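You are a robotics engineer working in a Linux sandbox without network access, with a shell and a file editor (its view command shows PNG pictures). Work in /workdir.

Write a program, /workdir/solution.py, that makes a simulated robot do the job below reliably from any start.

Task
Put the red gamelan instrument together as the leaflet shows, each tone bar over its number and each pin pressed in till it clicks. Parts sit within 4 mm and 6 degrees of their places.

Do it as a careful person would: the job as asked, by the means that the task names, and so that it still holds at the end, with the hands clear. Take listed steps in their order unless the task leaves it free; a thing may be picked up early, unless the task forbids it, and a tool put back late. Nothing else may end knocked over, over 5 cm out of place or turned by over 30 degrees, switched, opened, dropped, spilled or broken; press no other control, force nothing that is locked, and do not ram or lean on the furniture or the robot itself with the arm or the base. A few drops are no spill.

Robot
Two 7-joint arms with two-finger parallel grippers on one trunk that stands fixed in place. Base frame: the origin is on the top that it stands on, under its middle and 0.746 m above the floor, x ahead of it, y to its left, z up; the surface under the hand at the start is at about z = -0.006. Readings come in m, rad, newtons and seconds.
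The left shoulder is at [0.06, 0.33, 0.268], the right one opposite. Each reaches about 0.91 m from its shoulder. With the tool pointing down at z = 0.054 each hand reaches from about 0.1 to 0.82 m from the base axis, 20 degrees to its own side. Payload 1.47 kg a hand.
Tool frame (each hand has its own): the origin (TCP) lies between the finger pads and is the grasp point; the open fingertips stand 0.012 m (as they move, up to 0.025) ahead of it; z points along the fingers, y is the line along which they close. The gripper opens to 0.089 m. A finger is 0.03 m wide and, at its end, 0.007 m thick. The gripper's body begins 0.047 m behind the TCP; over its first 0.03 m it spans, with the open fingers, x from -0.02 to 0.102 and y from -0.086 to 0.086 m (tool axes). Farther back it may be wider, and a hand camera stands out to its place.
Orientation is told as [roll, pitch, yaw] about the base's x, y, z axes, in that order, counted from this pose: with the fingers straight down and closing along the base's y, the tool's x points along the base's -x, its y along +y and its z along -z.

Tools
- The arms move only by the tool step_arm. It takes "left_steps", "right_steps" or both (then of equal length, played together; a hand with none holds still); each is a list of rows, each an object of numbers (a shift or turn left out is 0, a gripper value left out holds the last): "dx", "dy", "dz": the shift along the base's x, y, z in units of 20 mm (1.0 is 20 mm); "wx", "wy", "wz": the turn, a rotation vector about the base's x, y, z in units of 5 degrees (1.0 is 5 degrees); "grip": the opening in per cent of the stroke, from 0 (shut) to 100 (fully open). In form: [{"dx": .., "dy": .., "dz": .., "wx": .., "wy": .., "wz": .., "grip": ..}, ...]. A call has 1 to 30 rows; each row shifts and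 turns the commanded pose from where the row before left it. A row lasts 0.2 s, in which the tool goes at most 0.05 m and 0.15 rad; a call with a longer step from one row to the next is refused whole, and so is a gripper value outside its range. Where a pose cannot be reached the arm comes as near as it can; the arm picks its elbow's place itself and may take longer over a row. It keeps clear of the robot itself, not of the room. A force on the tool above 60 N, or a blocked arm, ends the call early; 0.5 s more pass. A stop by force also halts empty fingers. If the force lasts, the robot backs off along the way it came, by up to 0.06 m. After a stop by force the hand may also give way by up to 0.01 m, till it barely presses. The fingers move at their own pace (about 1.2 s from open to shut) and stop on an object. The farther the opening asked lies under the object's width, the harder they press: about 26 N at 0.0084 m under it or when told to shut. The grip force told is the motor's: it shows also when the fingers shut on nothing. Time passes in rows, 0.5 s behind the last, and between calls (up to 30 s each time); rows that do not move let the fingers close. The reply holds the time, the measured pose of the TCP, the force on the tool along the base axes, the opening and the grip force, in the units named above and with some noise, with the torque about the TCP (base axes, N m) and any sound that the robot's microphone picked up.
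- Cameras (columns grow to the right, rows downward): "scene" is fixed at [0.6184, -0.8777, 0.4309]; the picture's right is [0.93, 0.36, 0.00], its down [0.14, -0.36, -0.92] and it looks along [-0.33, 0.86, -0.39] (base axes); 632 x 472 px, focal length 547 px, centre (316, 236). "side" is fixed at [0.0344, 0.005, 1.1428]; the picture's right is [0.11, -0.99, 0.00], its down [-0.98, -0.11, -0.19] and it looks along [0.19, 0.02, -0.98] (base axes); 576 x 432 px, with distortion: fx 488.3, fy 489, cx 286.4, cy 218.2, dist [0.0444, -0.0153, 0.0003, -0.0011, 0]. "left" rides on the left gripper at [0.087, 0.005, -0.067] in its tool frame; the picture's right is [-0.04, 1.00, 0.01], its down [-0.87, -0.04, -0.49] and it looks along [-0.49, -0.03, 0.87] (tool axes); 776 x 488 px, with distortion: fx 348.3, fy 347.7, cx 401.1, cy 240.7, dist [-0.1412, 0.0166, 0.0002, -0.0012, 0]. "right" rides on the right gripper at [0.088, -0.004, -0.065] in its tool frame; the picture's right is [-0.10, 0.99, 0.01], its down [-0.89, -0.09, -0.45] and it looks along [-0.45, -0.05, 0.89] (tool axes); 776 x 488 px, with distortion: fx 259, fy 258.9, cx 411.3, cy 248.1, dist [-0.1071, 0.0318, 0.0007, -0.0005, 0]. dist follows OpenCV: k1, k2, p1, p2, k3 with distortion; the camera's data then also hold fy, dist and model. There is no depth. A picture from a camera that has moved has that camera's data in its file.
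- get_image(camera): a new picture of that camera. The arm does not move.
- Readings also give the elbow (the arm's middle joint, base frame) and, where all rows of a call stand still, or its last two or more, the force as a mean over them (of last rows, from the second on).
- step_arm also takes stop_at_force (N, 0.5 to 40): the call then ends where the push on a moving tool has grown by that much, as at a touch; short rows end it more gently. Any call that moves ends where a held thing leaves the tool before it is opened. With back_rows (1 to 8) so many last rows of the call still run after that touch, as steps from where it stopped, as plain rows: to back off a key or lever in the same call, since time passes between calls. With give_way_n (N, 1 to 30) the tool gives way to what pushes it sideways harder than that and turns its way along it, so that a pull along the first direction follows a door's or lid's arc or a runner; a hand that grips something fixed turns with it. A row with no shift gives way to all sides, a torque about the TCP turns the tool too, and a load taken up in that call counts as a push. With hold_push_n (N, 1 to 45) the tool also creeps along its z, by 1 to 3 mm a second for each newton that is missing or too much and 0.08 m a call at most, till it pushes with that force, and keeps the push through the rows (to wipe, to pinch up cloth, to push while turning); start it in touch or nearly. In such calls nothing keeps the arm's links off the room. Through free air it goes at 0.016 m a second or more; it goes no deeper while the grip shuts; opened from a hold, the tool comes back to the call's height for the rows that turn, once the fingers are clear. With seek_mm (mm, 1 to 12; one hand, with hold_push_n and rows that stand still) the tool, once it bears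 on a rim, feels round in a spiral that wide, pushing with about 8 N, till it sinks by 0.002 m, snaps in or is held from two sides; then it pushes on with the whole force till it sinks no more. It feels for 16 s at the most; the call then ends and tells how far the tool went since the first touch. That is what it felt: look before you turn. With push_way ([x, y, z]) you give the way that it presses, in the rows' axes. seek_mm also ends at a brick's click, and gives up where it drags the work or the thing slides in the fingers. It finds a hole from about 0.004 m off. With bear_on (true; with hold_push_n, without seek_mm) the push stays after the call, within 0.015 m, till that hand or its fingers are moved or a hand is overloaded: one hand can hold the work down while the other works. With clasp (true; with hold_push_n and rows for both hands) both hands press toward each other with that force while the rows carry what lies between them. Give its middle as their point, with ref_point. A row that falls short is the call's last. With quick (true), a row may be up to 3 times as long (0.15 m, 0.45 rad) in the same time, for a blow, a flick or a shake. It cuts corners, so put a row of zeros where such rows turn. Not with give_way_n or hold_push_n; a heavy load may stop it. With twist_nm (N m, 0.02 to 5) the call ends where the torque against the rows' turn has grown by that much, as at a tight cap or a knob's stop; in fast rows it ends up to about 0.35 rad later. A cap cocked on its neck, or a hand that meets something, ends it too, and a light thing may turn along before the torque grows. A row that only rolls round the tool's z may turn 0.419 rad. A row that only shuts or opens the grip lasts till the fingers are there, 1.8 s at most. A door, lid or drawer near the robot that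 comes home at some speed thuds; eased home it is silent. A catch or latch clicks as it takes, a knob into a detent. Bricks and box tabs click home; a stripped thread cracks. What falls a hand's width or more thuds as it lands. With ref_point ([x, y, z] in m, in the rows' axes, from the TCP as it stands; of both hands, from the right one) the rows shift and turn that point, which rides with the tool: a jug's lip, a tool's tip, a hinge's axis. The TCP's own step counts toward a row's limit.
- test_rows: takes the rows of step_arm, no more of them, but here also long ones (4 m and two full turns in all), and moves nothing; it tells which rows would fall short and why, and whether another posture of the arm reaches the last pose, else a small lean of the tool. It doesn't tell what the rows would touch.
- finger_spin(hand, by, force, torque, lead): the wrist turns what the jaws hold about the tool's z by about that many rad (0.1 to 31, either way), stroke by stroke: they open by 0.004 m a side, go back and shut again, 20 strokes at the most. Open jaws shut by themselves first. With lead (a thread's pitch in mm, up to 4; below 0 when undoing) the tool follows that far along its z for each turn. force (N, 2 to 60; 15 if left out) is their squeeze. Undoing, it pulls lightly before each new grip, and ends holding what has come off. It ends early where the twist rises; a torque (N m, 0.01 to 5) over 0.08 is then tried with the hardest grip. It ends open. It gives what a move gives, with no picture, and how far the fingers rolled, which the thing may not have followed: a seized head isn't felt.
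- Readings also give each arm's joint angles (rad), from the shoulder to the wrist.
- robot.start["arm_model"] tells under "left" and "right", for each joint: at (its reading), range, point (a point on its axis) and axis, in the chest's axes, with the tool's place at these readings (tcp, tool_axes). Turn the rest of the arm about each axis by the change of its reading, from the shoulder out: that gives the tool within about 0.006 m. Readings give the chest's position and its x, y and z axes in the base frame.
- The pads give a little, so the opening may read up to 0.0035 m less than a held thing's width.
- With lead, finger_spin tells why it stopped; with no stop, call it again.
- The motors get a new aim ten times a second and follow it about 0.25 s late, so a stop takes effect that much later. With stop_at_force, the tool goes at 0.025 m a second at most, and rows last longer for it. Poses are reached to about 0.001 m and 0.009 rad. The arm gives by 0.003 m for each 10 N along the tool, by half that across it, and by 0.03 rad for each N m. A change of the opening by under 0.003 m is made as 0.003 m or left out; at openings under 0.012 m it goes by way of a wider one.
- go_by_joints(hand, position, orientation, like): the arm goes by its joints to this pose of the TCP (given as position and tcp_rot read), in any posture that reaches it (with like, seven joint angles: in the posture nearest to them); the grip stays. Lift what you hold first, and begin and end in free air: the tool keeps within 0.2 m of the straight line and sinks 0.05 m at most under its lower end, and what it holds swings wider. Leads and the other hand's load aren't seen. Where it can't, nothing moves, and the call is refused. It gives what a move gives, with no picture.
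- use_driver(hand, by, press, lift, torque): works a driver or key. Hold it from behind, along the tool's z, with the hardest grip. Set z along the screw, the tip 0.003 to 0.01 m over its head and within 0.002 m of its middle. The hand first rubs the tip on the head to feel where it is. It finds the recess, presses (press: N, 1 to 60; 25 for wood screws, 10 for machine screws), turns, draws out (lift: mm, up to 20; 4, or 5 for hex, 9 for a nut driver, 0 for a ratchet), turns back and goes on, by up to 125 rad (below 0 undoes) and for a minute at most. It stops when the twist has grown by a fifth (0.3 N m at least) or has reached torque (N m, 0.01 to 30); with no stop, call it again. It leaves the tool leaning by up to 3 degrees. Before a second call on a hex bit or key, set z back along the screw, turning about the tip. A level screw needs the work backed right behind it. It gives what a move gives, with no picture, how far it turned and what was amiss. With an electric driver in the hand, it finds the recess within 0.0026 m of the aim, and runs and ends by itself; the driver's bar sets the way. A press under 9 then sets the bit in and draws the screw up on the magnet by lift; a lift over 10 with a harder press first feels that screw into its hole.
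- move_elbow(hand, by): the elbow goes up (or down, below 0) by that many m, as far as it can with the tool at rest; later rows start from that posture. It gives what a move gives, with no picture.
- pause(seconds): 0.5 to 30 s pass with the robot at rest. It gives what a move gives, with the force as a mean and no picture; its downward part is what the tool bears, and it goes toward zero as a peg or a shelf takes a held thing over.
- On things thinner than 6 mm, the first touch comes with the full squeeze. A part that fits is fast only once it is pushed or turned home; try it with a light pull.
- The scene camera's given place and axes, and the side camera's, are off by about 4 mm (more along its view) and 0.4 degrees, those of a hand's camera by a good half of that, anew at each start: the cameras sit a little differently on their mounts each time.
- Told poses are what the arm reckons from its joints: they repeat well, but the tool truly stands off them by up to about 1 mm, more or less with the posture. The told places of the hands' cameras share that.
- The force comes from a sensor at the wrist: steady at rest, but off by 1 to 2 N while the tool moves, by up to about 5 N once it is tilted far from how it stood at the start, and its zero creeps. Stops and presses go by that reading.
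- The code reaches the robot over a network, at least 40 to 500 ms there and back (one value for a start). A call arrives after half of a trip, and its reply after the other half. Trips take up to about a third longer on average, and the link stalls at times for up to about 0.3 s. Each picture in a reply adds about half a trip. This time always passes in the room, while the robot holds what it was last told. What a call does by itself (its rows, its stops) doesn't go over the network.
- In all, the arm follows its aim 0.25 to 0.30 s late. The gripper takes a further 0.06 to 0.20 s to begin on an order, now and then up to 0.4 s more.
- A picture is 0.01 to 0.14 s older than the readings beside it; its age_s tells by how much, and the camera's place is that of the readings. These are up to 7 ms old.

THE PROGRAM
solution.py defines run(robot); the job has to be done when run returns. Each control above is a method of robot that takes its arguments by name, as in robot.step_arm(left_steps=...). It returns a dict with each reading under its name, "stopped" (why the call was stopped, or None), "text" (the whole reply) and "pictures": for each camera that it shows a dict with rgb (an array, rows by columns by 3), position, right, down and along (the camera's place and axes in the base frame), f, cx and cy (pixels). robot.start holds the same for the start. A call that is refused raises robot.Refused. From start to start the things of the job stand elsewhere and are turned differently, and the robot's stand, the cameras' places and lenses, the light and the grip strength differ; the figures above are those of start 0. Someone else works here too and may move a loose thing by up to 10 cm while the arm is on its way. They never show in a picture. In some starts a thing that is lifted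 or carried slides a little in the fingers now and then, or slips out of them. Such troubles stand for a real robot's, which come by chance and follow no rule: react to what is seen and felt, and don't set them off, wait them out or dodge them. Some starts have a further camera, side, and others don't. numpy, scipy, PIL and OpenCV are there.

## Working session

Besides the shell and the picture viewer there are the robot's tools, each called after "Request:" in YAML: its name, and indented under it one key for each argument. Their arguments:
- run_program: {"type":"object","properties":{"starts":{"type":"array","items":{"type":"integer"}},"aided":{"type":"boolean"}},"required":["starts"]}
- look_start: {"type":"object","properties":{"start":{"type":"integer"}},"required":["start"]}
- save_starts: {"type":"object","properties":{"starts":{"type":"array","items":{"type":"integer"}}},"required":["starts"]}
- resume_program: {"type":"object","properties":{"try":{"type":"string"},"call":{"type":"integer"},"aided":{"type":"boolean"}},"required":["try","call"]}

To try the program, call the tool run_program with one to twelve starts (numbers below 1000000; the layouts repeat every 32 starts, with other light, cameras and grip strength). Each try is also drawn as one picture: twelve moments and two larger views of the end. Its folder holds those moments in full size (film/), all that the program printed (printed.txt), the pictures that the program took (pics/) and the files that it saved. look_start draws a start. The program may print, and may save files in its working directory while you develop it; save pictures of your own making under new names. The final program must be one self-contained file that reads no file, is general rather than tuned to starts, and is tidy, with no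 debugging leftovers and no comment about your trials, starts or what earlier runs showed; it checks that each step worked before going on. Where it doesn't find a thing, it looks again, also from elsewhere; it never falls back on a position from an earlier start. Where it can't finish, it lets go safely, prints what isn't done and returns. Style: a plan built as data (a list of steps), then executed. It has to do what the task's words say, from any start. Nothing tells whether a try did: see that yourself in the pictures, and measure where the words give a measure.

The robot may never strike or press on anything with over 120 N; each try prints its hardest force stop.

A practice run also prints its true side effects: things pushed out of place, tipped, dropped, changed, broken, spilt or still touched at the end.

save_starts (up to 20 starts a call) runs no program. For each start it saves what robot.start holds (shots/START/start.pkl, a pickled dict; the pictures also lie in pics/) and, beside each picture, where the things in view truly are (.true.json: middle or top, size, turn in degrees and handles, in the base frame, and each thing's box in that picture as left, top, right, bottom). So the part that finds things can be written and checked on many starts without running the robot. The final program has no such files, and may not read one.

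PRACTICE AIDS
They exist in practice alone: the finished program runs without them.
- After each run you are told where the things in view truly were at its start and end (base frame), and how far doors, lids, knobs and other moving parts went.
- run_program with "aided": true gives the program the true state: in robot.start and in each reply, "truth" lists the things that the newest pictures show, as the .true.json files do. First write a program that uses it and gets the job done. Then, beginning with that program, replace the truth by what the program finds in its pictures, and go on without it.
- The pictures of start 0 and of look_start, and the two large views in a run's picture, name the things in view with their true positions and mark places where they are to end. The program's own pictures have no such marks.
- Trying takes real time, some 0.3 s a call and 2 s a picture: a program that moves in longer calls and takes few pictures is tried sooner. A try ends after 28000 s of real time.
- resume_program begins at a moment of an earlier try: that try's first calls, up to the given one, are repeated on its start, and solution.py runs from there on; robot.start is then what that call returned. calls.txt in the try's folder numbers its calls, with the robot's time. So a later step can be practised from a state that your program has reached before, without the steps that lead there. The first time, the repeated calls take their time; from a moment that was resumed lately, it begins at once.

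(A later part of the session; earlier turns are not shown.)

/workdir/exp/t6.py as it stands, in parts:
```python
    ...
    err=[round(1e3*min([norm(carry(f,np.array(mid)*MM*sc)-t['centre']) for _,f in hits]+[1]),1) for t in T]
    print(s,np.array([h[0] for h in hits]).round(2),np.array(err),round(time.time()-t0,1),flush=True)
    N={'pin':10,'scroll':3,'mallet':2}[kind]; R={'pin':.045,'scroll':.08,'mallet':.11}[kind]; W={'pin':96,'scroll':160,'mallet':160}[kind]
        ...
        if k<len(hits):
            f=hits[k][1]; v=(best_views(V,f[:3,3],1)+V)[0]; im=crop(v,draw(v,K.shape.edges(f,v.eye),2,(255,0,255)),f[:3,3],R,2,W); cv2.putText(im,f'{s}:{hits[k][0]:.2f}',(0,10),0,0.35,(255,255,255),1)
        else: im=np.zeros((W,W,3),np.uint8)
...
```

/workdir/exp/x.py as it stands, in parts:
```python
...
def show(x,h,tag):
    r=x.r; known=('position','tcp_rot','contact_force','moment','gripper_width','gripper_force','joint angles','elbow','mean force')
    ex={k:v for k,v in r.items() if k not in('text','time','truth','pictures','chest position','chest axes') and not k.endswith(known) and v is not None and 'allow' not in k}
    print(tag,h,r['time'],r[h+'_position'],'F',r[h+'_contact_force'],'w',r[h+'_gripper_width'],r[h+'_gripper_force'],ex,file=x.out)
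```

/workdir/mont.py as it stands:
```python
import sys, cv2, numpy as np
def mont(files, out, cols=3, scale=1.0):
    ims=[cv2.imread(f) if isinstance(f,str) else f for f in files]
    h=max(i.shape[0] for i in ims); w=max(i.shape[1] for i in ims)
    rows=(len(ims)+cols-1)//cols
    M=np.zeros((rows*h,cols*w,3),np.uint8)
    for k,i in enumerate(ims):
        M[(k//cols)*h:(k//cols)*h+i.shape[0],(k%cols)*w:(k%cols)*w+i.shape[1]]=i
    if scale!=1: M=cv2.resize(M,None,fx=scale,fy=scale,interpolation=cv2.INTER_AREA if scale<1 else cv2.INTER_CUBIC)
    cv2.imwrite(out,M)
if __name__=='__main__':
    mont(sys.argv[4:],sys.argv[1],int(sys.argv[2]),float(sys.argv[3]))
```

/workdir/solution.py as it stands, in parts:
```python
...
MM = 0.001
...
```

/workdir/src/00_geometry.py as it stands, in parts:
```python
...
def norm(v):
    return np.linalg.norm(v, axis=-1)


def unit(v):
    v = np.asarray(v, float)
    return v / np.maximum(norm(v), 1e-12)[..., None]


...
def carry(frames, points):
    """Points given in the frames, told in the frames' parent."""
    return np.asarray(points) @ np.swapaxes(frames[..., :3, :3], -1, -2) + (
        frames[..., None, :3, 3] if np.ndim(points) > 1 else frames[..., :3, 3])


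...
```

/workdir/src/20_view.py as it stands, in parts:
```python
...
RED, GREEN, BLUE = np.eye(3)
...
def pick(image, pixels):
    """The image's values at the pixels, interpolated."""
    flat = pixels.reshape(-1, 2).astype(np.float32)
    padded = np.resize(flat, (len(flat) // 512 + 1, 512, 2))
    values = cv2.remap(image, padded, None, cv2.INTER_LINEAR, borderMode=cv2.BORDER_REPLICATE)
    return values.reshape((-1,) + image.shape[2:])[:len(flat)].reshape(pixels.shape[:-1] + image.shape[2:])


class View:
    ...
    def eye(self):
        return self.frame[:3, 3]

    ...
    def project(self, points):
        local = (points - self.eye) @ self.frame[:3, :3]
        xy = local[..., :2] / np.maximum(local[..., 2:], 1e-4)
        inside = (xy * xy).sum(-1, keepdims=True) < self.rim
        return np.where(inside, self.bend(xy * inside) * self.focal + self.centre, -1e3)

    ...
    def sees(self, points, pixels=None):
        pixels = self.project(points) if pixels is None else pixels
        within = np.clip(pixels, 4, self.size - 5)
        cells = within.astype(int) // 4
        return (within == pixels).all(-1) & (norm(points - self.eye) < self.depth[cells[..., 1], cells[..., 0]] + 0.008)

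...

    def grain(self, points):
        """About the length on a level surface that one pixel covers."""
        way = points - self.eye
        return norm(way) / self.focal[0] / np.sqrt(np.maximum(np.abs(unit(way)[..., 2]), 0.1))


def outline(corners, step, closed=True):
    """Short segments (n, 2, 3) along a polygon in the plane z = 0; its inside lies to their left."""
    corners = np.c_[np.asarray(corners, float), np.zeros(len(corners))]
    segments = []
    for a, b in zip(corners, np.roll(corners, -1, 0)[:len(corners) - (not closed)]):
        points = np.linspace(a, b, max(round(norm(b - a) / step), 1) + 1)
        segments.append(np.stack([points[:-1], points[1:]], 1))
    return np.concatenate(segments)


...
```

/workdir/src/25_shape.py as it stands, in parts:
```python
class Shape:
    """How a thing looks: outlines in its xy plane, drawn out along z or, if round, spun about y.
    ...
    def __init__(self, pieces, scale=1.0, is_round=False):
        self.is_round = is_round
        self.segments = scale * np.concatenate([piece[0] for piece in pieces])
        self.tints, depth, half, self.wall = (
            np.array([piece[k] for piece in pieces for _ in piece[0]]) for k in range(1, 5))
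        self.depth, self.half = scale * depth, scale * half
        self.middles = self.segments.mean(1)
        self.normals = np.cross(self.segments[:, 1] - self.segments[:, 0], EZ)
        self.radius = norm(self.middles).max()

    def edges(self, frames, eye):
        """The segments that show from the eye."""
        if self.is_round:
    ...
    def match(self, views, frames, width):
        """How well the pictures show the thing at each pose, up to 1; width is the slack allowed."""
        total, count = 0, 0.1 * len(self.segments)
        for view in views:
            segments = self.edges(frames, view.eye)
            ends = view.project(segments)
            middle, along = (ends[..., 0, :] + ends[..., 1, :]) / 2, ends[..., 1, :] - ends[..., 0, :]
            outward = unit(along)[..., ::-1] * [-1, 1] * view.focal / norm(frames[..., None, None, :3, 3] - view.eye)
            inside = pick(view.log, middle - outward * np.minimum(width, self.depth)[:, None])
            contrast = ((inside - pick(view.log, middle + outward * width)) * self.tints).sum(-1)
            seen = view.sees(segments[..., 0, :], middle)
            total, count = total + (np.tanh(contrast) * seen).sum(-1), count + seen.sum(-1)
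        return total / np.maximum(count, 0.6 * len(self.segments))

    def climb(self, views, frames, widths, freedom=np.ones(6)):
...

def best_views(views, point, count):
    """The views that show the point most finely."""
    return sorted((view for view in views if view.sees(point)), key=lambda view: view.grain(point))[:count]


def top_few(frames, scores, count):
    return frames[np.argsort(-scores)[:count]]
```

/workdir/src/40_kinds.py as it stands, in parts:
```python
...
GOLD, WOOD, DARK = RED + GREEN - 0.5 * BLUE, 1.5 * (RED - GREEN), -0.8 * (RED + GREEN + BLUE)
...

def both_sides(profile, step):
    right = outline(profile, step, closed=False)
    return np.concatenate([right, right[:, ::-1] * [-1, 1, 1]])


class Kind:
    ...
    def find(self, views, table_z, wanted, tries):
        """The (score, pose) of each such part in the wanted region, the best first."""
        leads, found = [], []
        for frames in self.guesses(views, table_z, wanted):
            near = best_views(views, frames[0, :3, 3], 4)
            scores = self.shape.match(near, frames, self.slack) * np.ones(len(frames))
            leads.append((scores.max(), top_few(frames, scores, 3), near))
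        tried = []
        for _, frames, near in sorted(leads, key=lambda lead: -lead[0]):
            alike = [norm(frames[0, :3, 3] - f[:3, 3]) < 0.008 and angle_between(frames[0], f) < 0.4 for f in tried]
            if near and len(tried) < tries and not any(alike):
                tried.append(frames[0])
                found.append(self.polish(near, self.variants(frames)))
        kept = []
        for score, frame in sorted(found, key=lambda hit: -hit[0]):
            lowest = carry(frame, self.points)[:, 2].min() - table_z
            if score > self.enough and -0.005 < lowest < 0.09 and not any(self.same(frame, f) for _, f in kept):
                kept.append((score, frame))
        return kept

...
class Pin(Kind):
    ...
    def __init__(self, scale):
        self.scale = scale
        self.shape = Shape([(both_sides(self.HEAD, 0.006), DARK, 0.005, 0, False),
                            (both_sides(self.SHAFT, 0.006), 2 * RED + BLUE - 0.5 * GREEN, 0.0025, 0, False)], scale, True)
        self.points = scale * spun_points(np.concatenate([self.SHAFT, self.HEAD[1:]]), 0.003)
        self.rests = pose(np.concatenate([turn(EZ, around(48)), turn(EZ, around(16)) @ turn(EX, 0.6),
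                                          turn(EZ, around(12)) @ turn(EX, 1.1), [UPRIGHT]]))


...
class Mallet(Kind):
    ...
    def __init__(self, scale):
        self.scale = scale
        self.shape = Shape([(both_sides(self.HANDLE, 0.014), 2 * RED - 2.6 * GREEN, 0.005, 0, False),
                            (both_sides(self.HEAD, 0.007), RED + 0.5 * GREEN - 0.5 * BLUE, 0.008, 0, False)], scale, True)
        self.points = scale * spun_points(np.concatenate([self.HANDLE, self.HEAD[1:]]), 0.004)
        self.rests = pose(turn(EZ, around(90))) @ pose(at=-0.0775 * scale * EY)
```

View /workdir/v/pin.png

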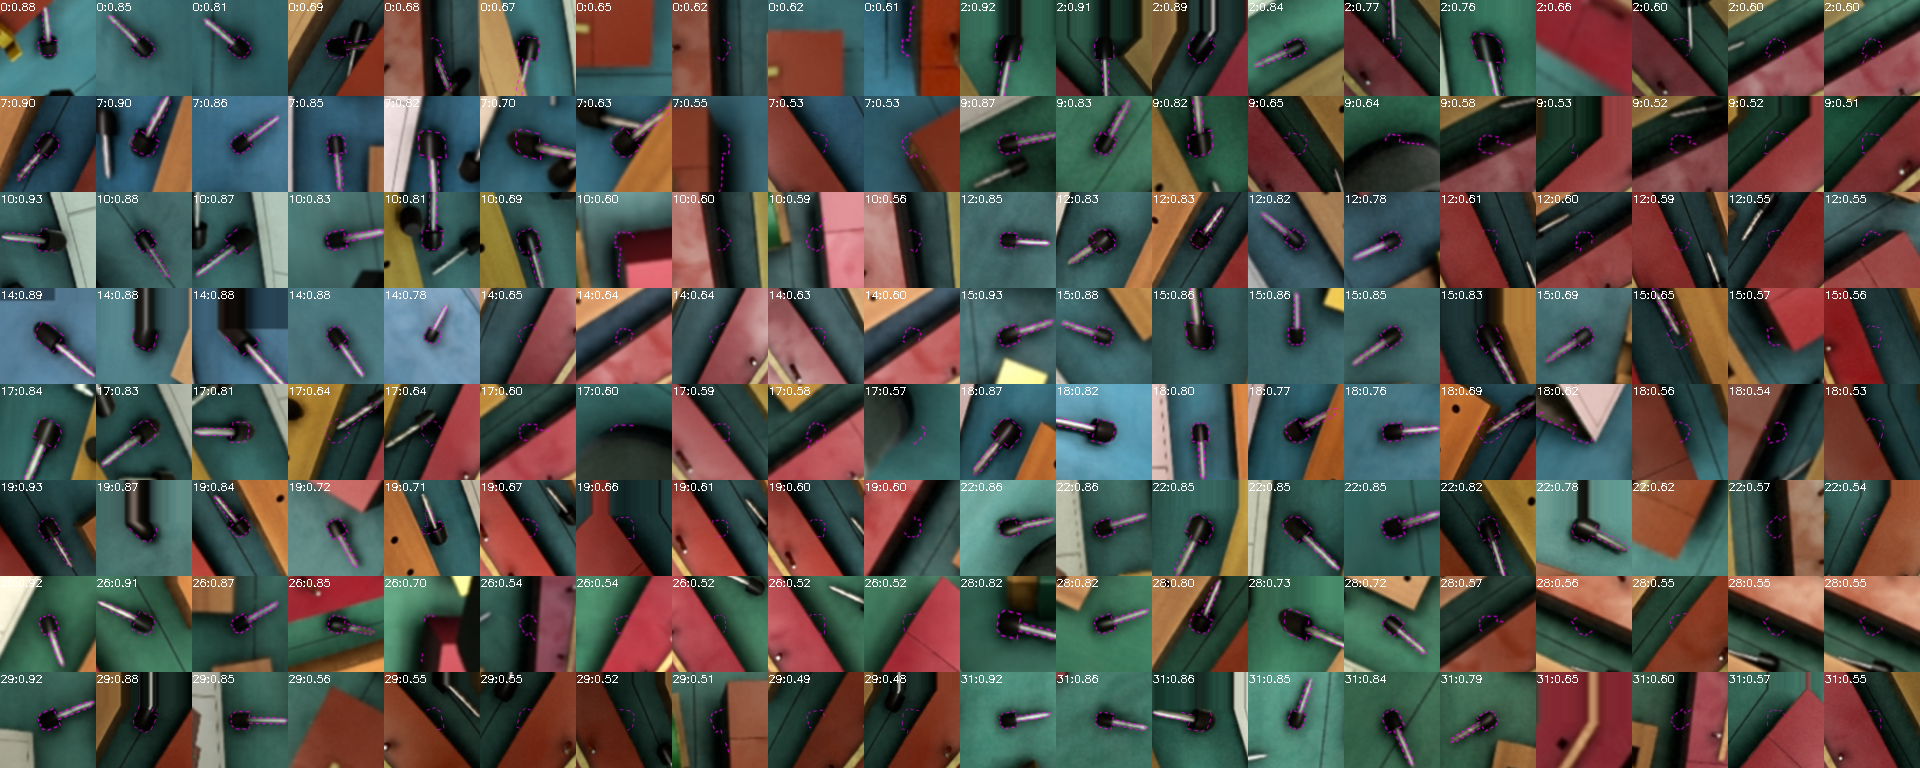

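```bash
cd /workdir && python3 - <<'E'
s=open('src/25_shape.py').read()
s=s.replace('''        self.radius = norm(self.middles).max()
''','''        self.radius = norm(self.middles).max()
        self.members = np.repeat(np.eye(len(pieces)), [len(piece[0]) for piece in pieces], 0)
        self.members /= self.members.sum(0)
''')
s=s.replace('''        total, count = 0, 0.1 * len(self.segments)
''','''        total, count = np.zeros(frames.shape[:-2] + (1,)), 0.15
''')
s=s.replace('''            total, count = total + (np.tanh(contrast) * seen).sum(-1), count + seen.sum(-1)
        return total / np.maximum(count, 0.6 * len(self.segments))
''','''            total, count = total + (np.maximum(np.tanh(contrast), -0.3) * seen) @ self.members, count + seen @ self.members
        return np.exp(np.log(np.logaddexp(0, 10 * total / count) / 10).mean(-1))
''')
s=s.replace('''up to 1; width is the slack allowed."""''','''up to 1; every piece has to show."""''')
i=s.index('def best_views'); j=s.index('def top_few')
s=s[:i]+'''def best_views(views, points, count):
    """The views that show the points most fully, nearly and steeply."""
    ways = [view.eye - points.mean(0) for view in views]
    merits = [view.sees(points).mean() ** 3 * unit(way)[2] ** 2 / norm(way) for view, way in zip(views, ways)]
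    return [views[k] for k in np.argsort(merits)[::-1][:count] if merits[k] > 0.2 * max(merits)]


'''+s[j:]
open('src/25_shape.py','w').write(s)
s=open('src/20_view.py').read()
i=s.index('    def grain('); j=s.index('def outline(')
s=s[:i]+'\n'+s[j:]
open('src/20_view.py','w').write(s)
s=open('src/40_kinds.py').read()
s=s.replace('''def both_sides(profile, step):
    right = outline(profile, step, closed=False)
    return np.concatenate([right, right[:, ::-1] * [-1, 1, 1]])
''','''def both_sides(profile, step, tint, depth):
    """The two pieces of a round shape that a half profile gives."""
    right = outline(profile, step, closed=False)
    return [(segments, tint, depth, 0, False) for segments in (right, right[:, ::-1] * [-1, 1, 1])]
''')
s=s.replace('''Shape([(both_sides(self.HEAD, 0.006), DARK, 0.005, 0, False),
                            (both_sides(self.SHAFT, 0.006), 2 * RED + BLUE - 0.5 * GREEN, 0.0025, 0, False)], scale, True)''','''Shape(both_sides(self.HEAD[:3], 0.006, DARK, 0.005) + both_sides(self.HEAD[2:], 0.006, DARK, 0.005)
                           + both_sides(self.SHAFT, 0.006, 1.5 * (RED + BLUE) - 0.5 * GREEN, 0.0025), scale, True)''')
s=s.replace('''Shape([(both_sides(self.HANDLE, 0.014), 2 * RED - 2.6 * GREEN, 0.005, 0, False),
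                            (both_sides(self.HEAD, 0.007), RED + 0.5 * GREEN - 0.5 * BLUE, 0.008, 0, False)], scale, True)''','''Shape(both_sides(self.HANDLE, 0.014, 2 * RED - 2.6 * GREEN, 0.005)
                           + both_sides(self.HEAD, 0.007, RED + 0.5 * GREEN - 0.5 * BLUE, 0.008), scale, True)''')
s=s.replace('''            near = best_views(views, frames[0, :3, 3], 4)
            scores = self.shape.match(near, frames, self.slack) * np.ones(len(frames))
''','''            near = best_views(views, carry(frames[0], self.shape.middles), 4)
            above = carry(frames, self.shape.middles)[..., 2].min(1) > table_z - 0.005
            scores = self.shape.match(near, frames, self.slack) * above
''')
open('src/40_kinds.py','w').write(s)
E
sed -i 's/best_views(V,f\[:3,3\],1)/best_views(V,carry(f,K.shape.middles),1)/; s/np.array(\[h\[0\] for h in hits\])/np.array([h[0] for h in hits[:10]])/' exp/t6.py;  ./py exp/t6.py pin | cut -c1-150
```

```text
0 [0.89 0.88 0.88 0.81 0.7  0.51 0.5  0.5  0.45 0.44] [1.2 1.4 1.1 1.7 9.9] 4.9
2 [0.91 0.87 0.85 0.85 0.83 0.79 0.5  0.47 0.45 0.44] [ 1.9  1.2  1.1  3.6 83.5] 5.4
7 [0.86 0.86 0.85 0.82 0.74 0.71 0.69 0.5  0.49 0.48] [1.7 0.7 2.3 0.8 1.6] 5.2
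9 [0.84 0.79 0.75 0.52 0.5  0.5  0.47 0.46 0.45 0.44] [20.6  1.6 93.5  1.2 38.5] 5.2
10 [0.88 0.87 0.83 0.8  0.79 0.58 0.57 0.56 0.51 0.51] [14.4  1.4  2.   2.5  4.8] 4.9
12 [0.85 0.84 0.81 0.8  0.79 0.75 0.49 0.48 0.47 0.46] [  1.1   0.7 113.8   1.2   0.7] 5.7
14 [0.86 0.86 0.85 0.81 0.78 0.67 0.5  0.48 0.46 0.46] [0.5 2.  0.3 1.4 0.8] 9.4
15 [0.91 0.89 0.86 0.85 0.82 0.78 0.69 0.45 0.45 0.43] [0.7 2.  1.9 1.2 1.3] 6.0
17 [0.73 0.71 0.66 0.6  0.57 0.57 0.52 0.52 0.47 0.47] [  1.7  25.2   7.1   2.  144.5] 6.1
18 [0.91 0.85 0.83 0.78 0.77 0.71 0.58 0.54 0.51 0.51] [10.9  1.6  1.8  0.5  0.5] 5.7
19 [0.9  0.82 0.81 0.8  0.76 0.75 0.65 0.58 0.52 0.51] [  1.7 246.    2.6   1.6   1.2] 5.9
22 [0.87 0.86 0.85 0.82 0.8  0.8  0.78 0.45 0.45 0.45] [1.6 2.5 2.1 2.3 2.1] 7.5
26 [0.88 0.87 0.81 0.81 0.5  0.46 0.46 0.43 0.43 0.43] [  2.6 136.2   1.8 214.9   2. ] 8.1
28 [0.87 0.84 0.79 0.77 0.76 0.7  0.67 0.52 0.5  0.48] [1.2 0.5 0.4 0.7 2.2] 6.4
29 [0.81 0.79 0.66 0.48 0.47 0.46 0.46 0.46 0.45 0.45] [156.6 104.5   1.   81.8   1.9] 4.9
31 [0.9  0.87 0.83 0.8  0.8  0.76 0.64 0.64 0.56 0.5 ] [1.4 0.4 1.2 1.4 3.4] 5.2
```

View /workdir/v/pin.png

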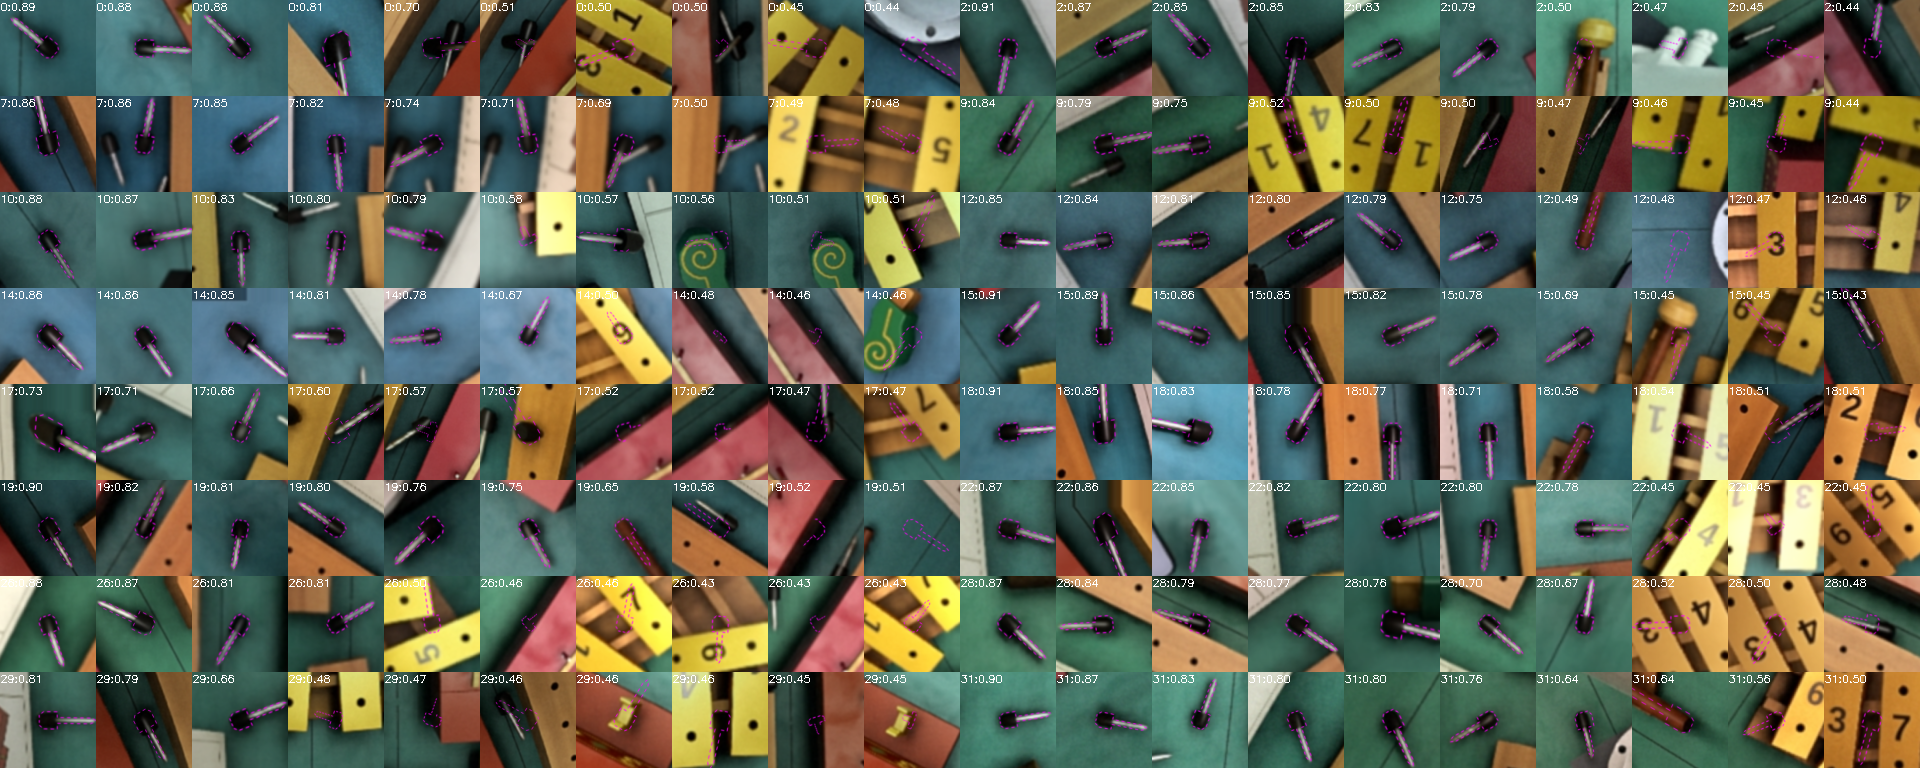

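```bash
cd /workdir && python3 - <<'E'
s=open('exp/t6.py').read()
s=s.replace("ims=[]\n","ims=[]; stats={}\n",1)
s=s.replace("    N={","""    for q,f in hits:
        if min(norm(carry(f,np.array(mid)*MM*sc)-t['centre']) for t in T)<0.003:
            for v in best_views(V,carry(f,K.shape.middles),3):
                e=v.project(K.shape.edges(f,v.eye)); o=unit(e[:,1]-e[:,0])[:,::-1]*[-1,1]*v.focal/norm(f[:3,3]-v.eye)
                c=pick(v.log,e.mean(1)-o*np.minimum(.003,K.shape.depth)[:,None]); c=np.c_[c.mean(1),c[:,0]-c[:,1],c[:,1]-c[:,2]]
                for g in range(K.shape.members.shape[1]): stats.setdefault(g,[]).append(np.median(c[K.shape.members[:,g]>0],0))
    N={""")
s+="for g,c in stats.items(): print(g,np.percentile(c,[1,5,50,95,99],0).T.round(2).tolist())\n"
open('exp/t6.py','w').write(s)
E
(./py exp/t6.py scroll | cut -c1-150 > /tmp/o1; ./py exp/t6.py mallet | cut -c1-150 >/tmp/o2) & ./py exp/t6.py pin | tail -6; wait; cat /tmp/o1 /tmp/o2; ./py mont.py v/a.png 1 1 v/scroll.png v/mallet.png
```

```text
0 [[2.6, 2.66, 3.03, 3.61, 3.81], [-0.36, -0.32, -0.11, 0.13, 0.25], [-0.13, -0.07, 0.09, 0.23, 0.28]]
1 [[2.59, 2.65, 3.1, 3.73, 4.05], [-0.41, -0.35, -0.1, 0.09, 0.22], [-0.1, -0.06, 0.08, 0.25, 0.32]]
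2 [[2.66, 2.71, 3.12, 3.62, 3.87], [-0.35, -0.32, -0.07, 0.1, 0.15], [-0.12, -0.04, 0.09, 0.23, 0.28]]
3 [[2.66, 2.72, 3.13, 3.81, 4.08], [-0.41, -0.32, -0.07, 0.1, 0.15], [-0.09, -0.03, 0.1, 0.25, 0.28]]
4 [[4.0, 4.38, 5.02, 5.27, 5.35], [-0.18, -0.13, -0.02, 0.06, 0.1], [-0.04, -0.02, 0.06, 0.14, 0.23]]
5 [[4.04, 4.5, 5.01, 5.27, 5.43], [-0.17, -0.1, -0.02, 0.07, 0.15], [-0.04, -0.02, 0.06, 0.16, 0.36]]
0 [0.63] [  1.2 495.7] 1.6
2 [0.57 0.56] [2.6 1.8] 1.7
7 [0.49 0.47] [2.9 1.9] 1.8
9 [] [1000. 1000.] 1.8
10 [0.67] [  2.6 521.1] 1.8
12 [0.71 0.6 ] [1.  1.1] 1.6
14 [] [1000. 1000.] 1.7
15 [0.66] [549.9   2.5] 2.0
17 [0.64 0.47] [1.9 3.1] 1.9
18 [0.71 0.51] [1.4 1.1] 1.8
19 [0.57] [  2.  506.3] 1.8
22 [0.54 0.52] [2.4 2.4] 1.7
26 [0.36] [502.9   9.5] 1.8
28 [0.5] [615.7   2.7] 1.8
29 [0.54] [  1.1 590.8] 2.0
31 [0.53] [565.4   1.7] 1.9
0 [[3.14, 3.2, 4.03, 4.62, 4.89], [-1.05, -0.97, -0.76, -0.43, -0.31], [0.19, 0.24, 0.39, 0.57, 0.63]]
1 [[3.46, 3.73, 4.32, 4.74, 4.89], [-0.68, -0.25, 0.19, 0.34, 0.36], [0.33, 0.39, 0.55, 0.74, 0.84]]
2 [[4.39, 4.47, 4.75, 5.03, 5.13], [-0.16, -0.13, -0.06, 0.03, 0.06], [0.32, 0.44, 0.67, 0.88, 0.96]]
0 [0.58] [4.2] 1.5
2 [0.45] [6.8] 1.8
7 [0.58] [6.1] 1.7
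9 [0.64] [1.1] 1.7
10 [0.64] [9.2] 1.5
12 [0.61] [1.9] 1.9
14 [0.53] [2.8] 1.8
15 [0.45] [3.1] 1.8
17 [] [1000.] 1.9
18 [0.44] [3.1] 1.8
19 [0.72] [0.3] 1.9
22 [0.61] [3.1] 1.7
26 [0.59] [1.8] 1.7
28 [0.58] [2.7] 1.8
29 [0.73] [3.5] 1.5
31 [0.56] [1.9] 1.7
0 [[3.39, 3.59, 4.1, 4.57, 4.71], [0.31, 0.31, 0.54, 0.65, 0.67], [0.32, 0.33, 0.47, 0.9, 0.93]]
1 [[3.5, 3.59, 4.11, 4.56, 4.59], [0.36, 0.37, 0.53, 0.64, 0.65], [0.36, 0.36, 0.5, 0.81, 0.81]]
2 [[4.15, 4.23, 4.87, 5.18, 5.28], [0.09, 0.11, 0.21, 0.3, 0.3], [0.42, 0.46, 0.54, 0.74, 0.78]]
3 [[4.17, 4.22, 4.83, 5.13, 5.26], [0.14, 0.15, 0.21, 0.33, 0.33], [0.39, 0.43, 0.58, 0.75, 0.88]]
```

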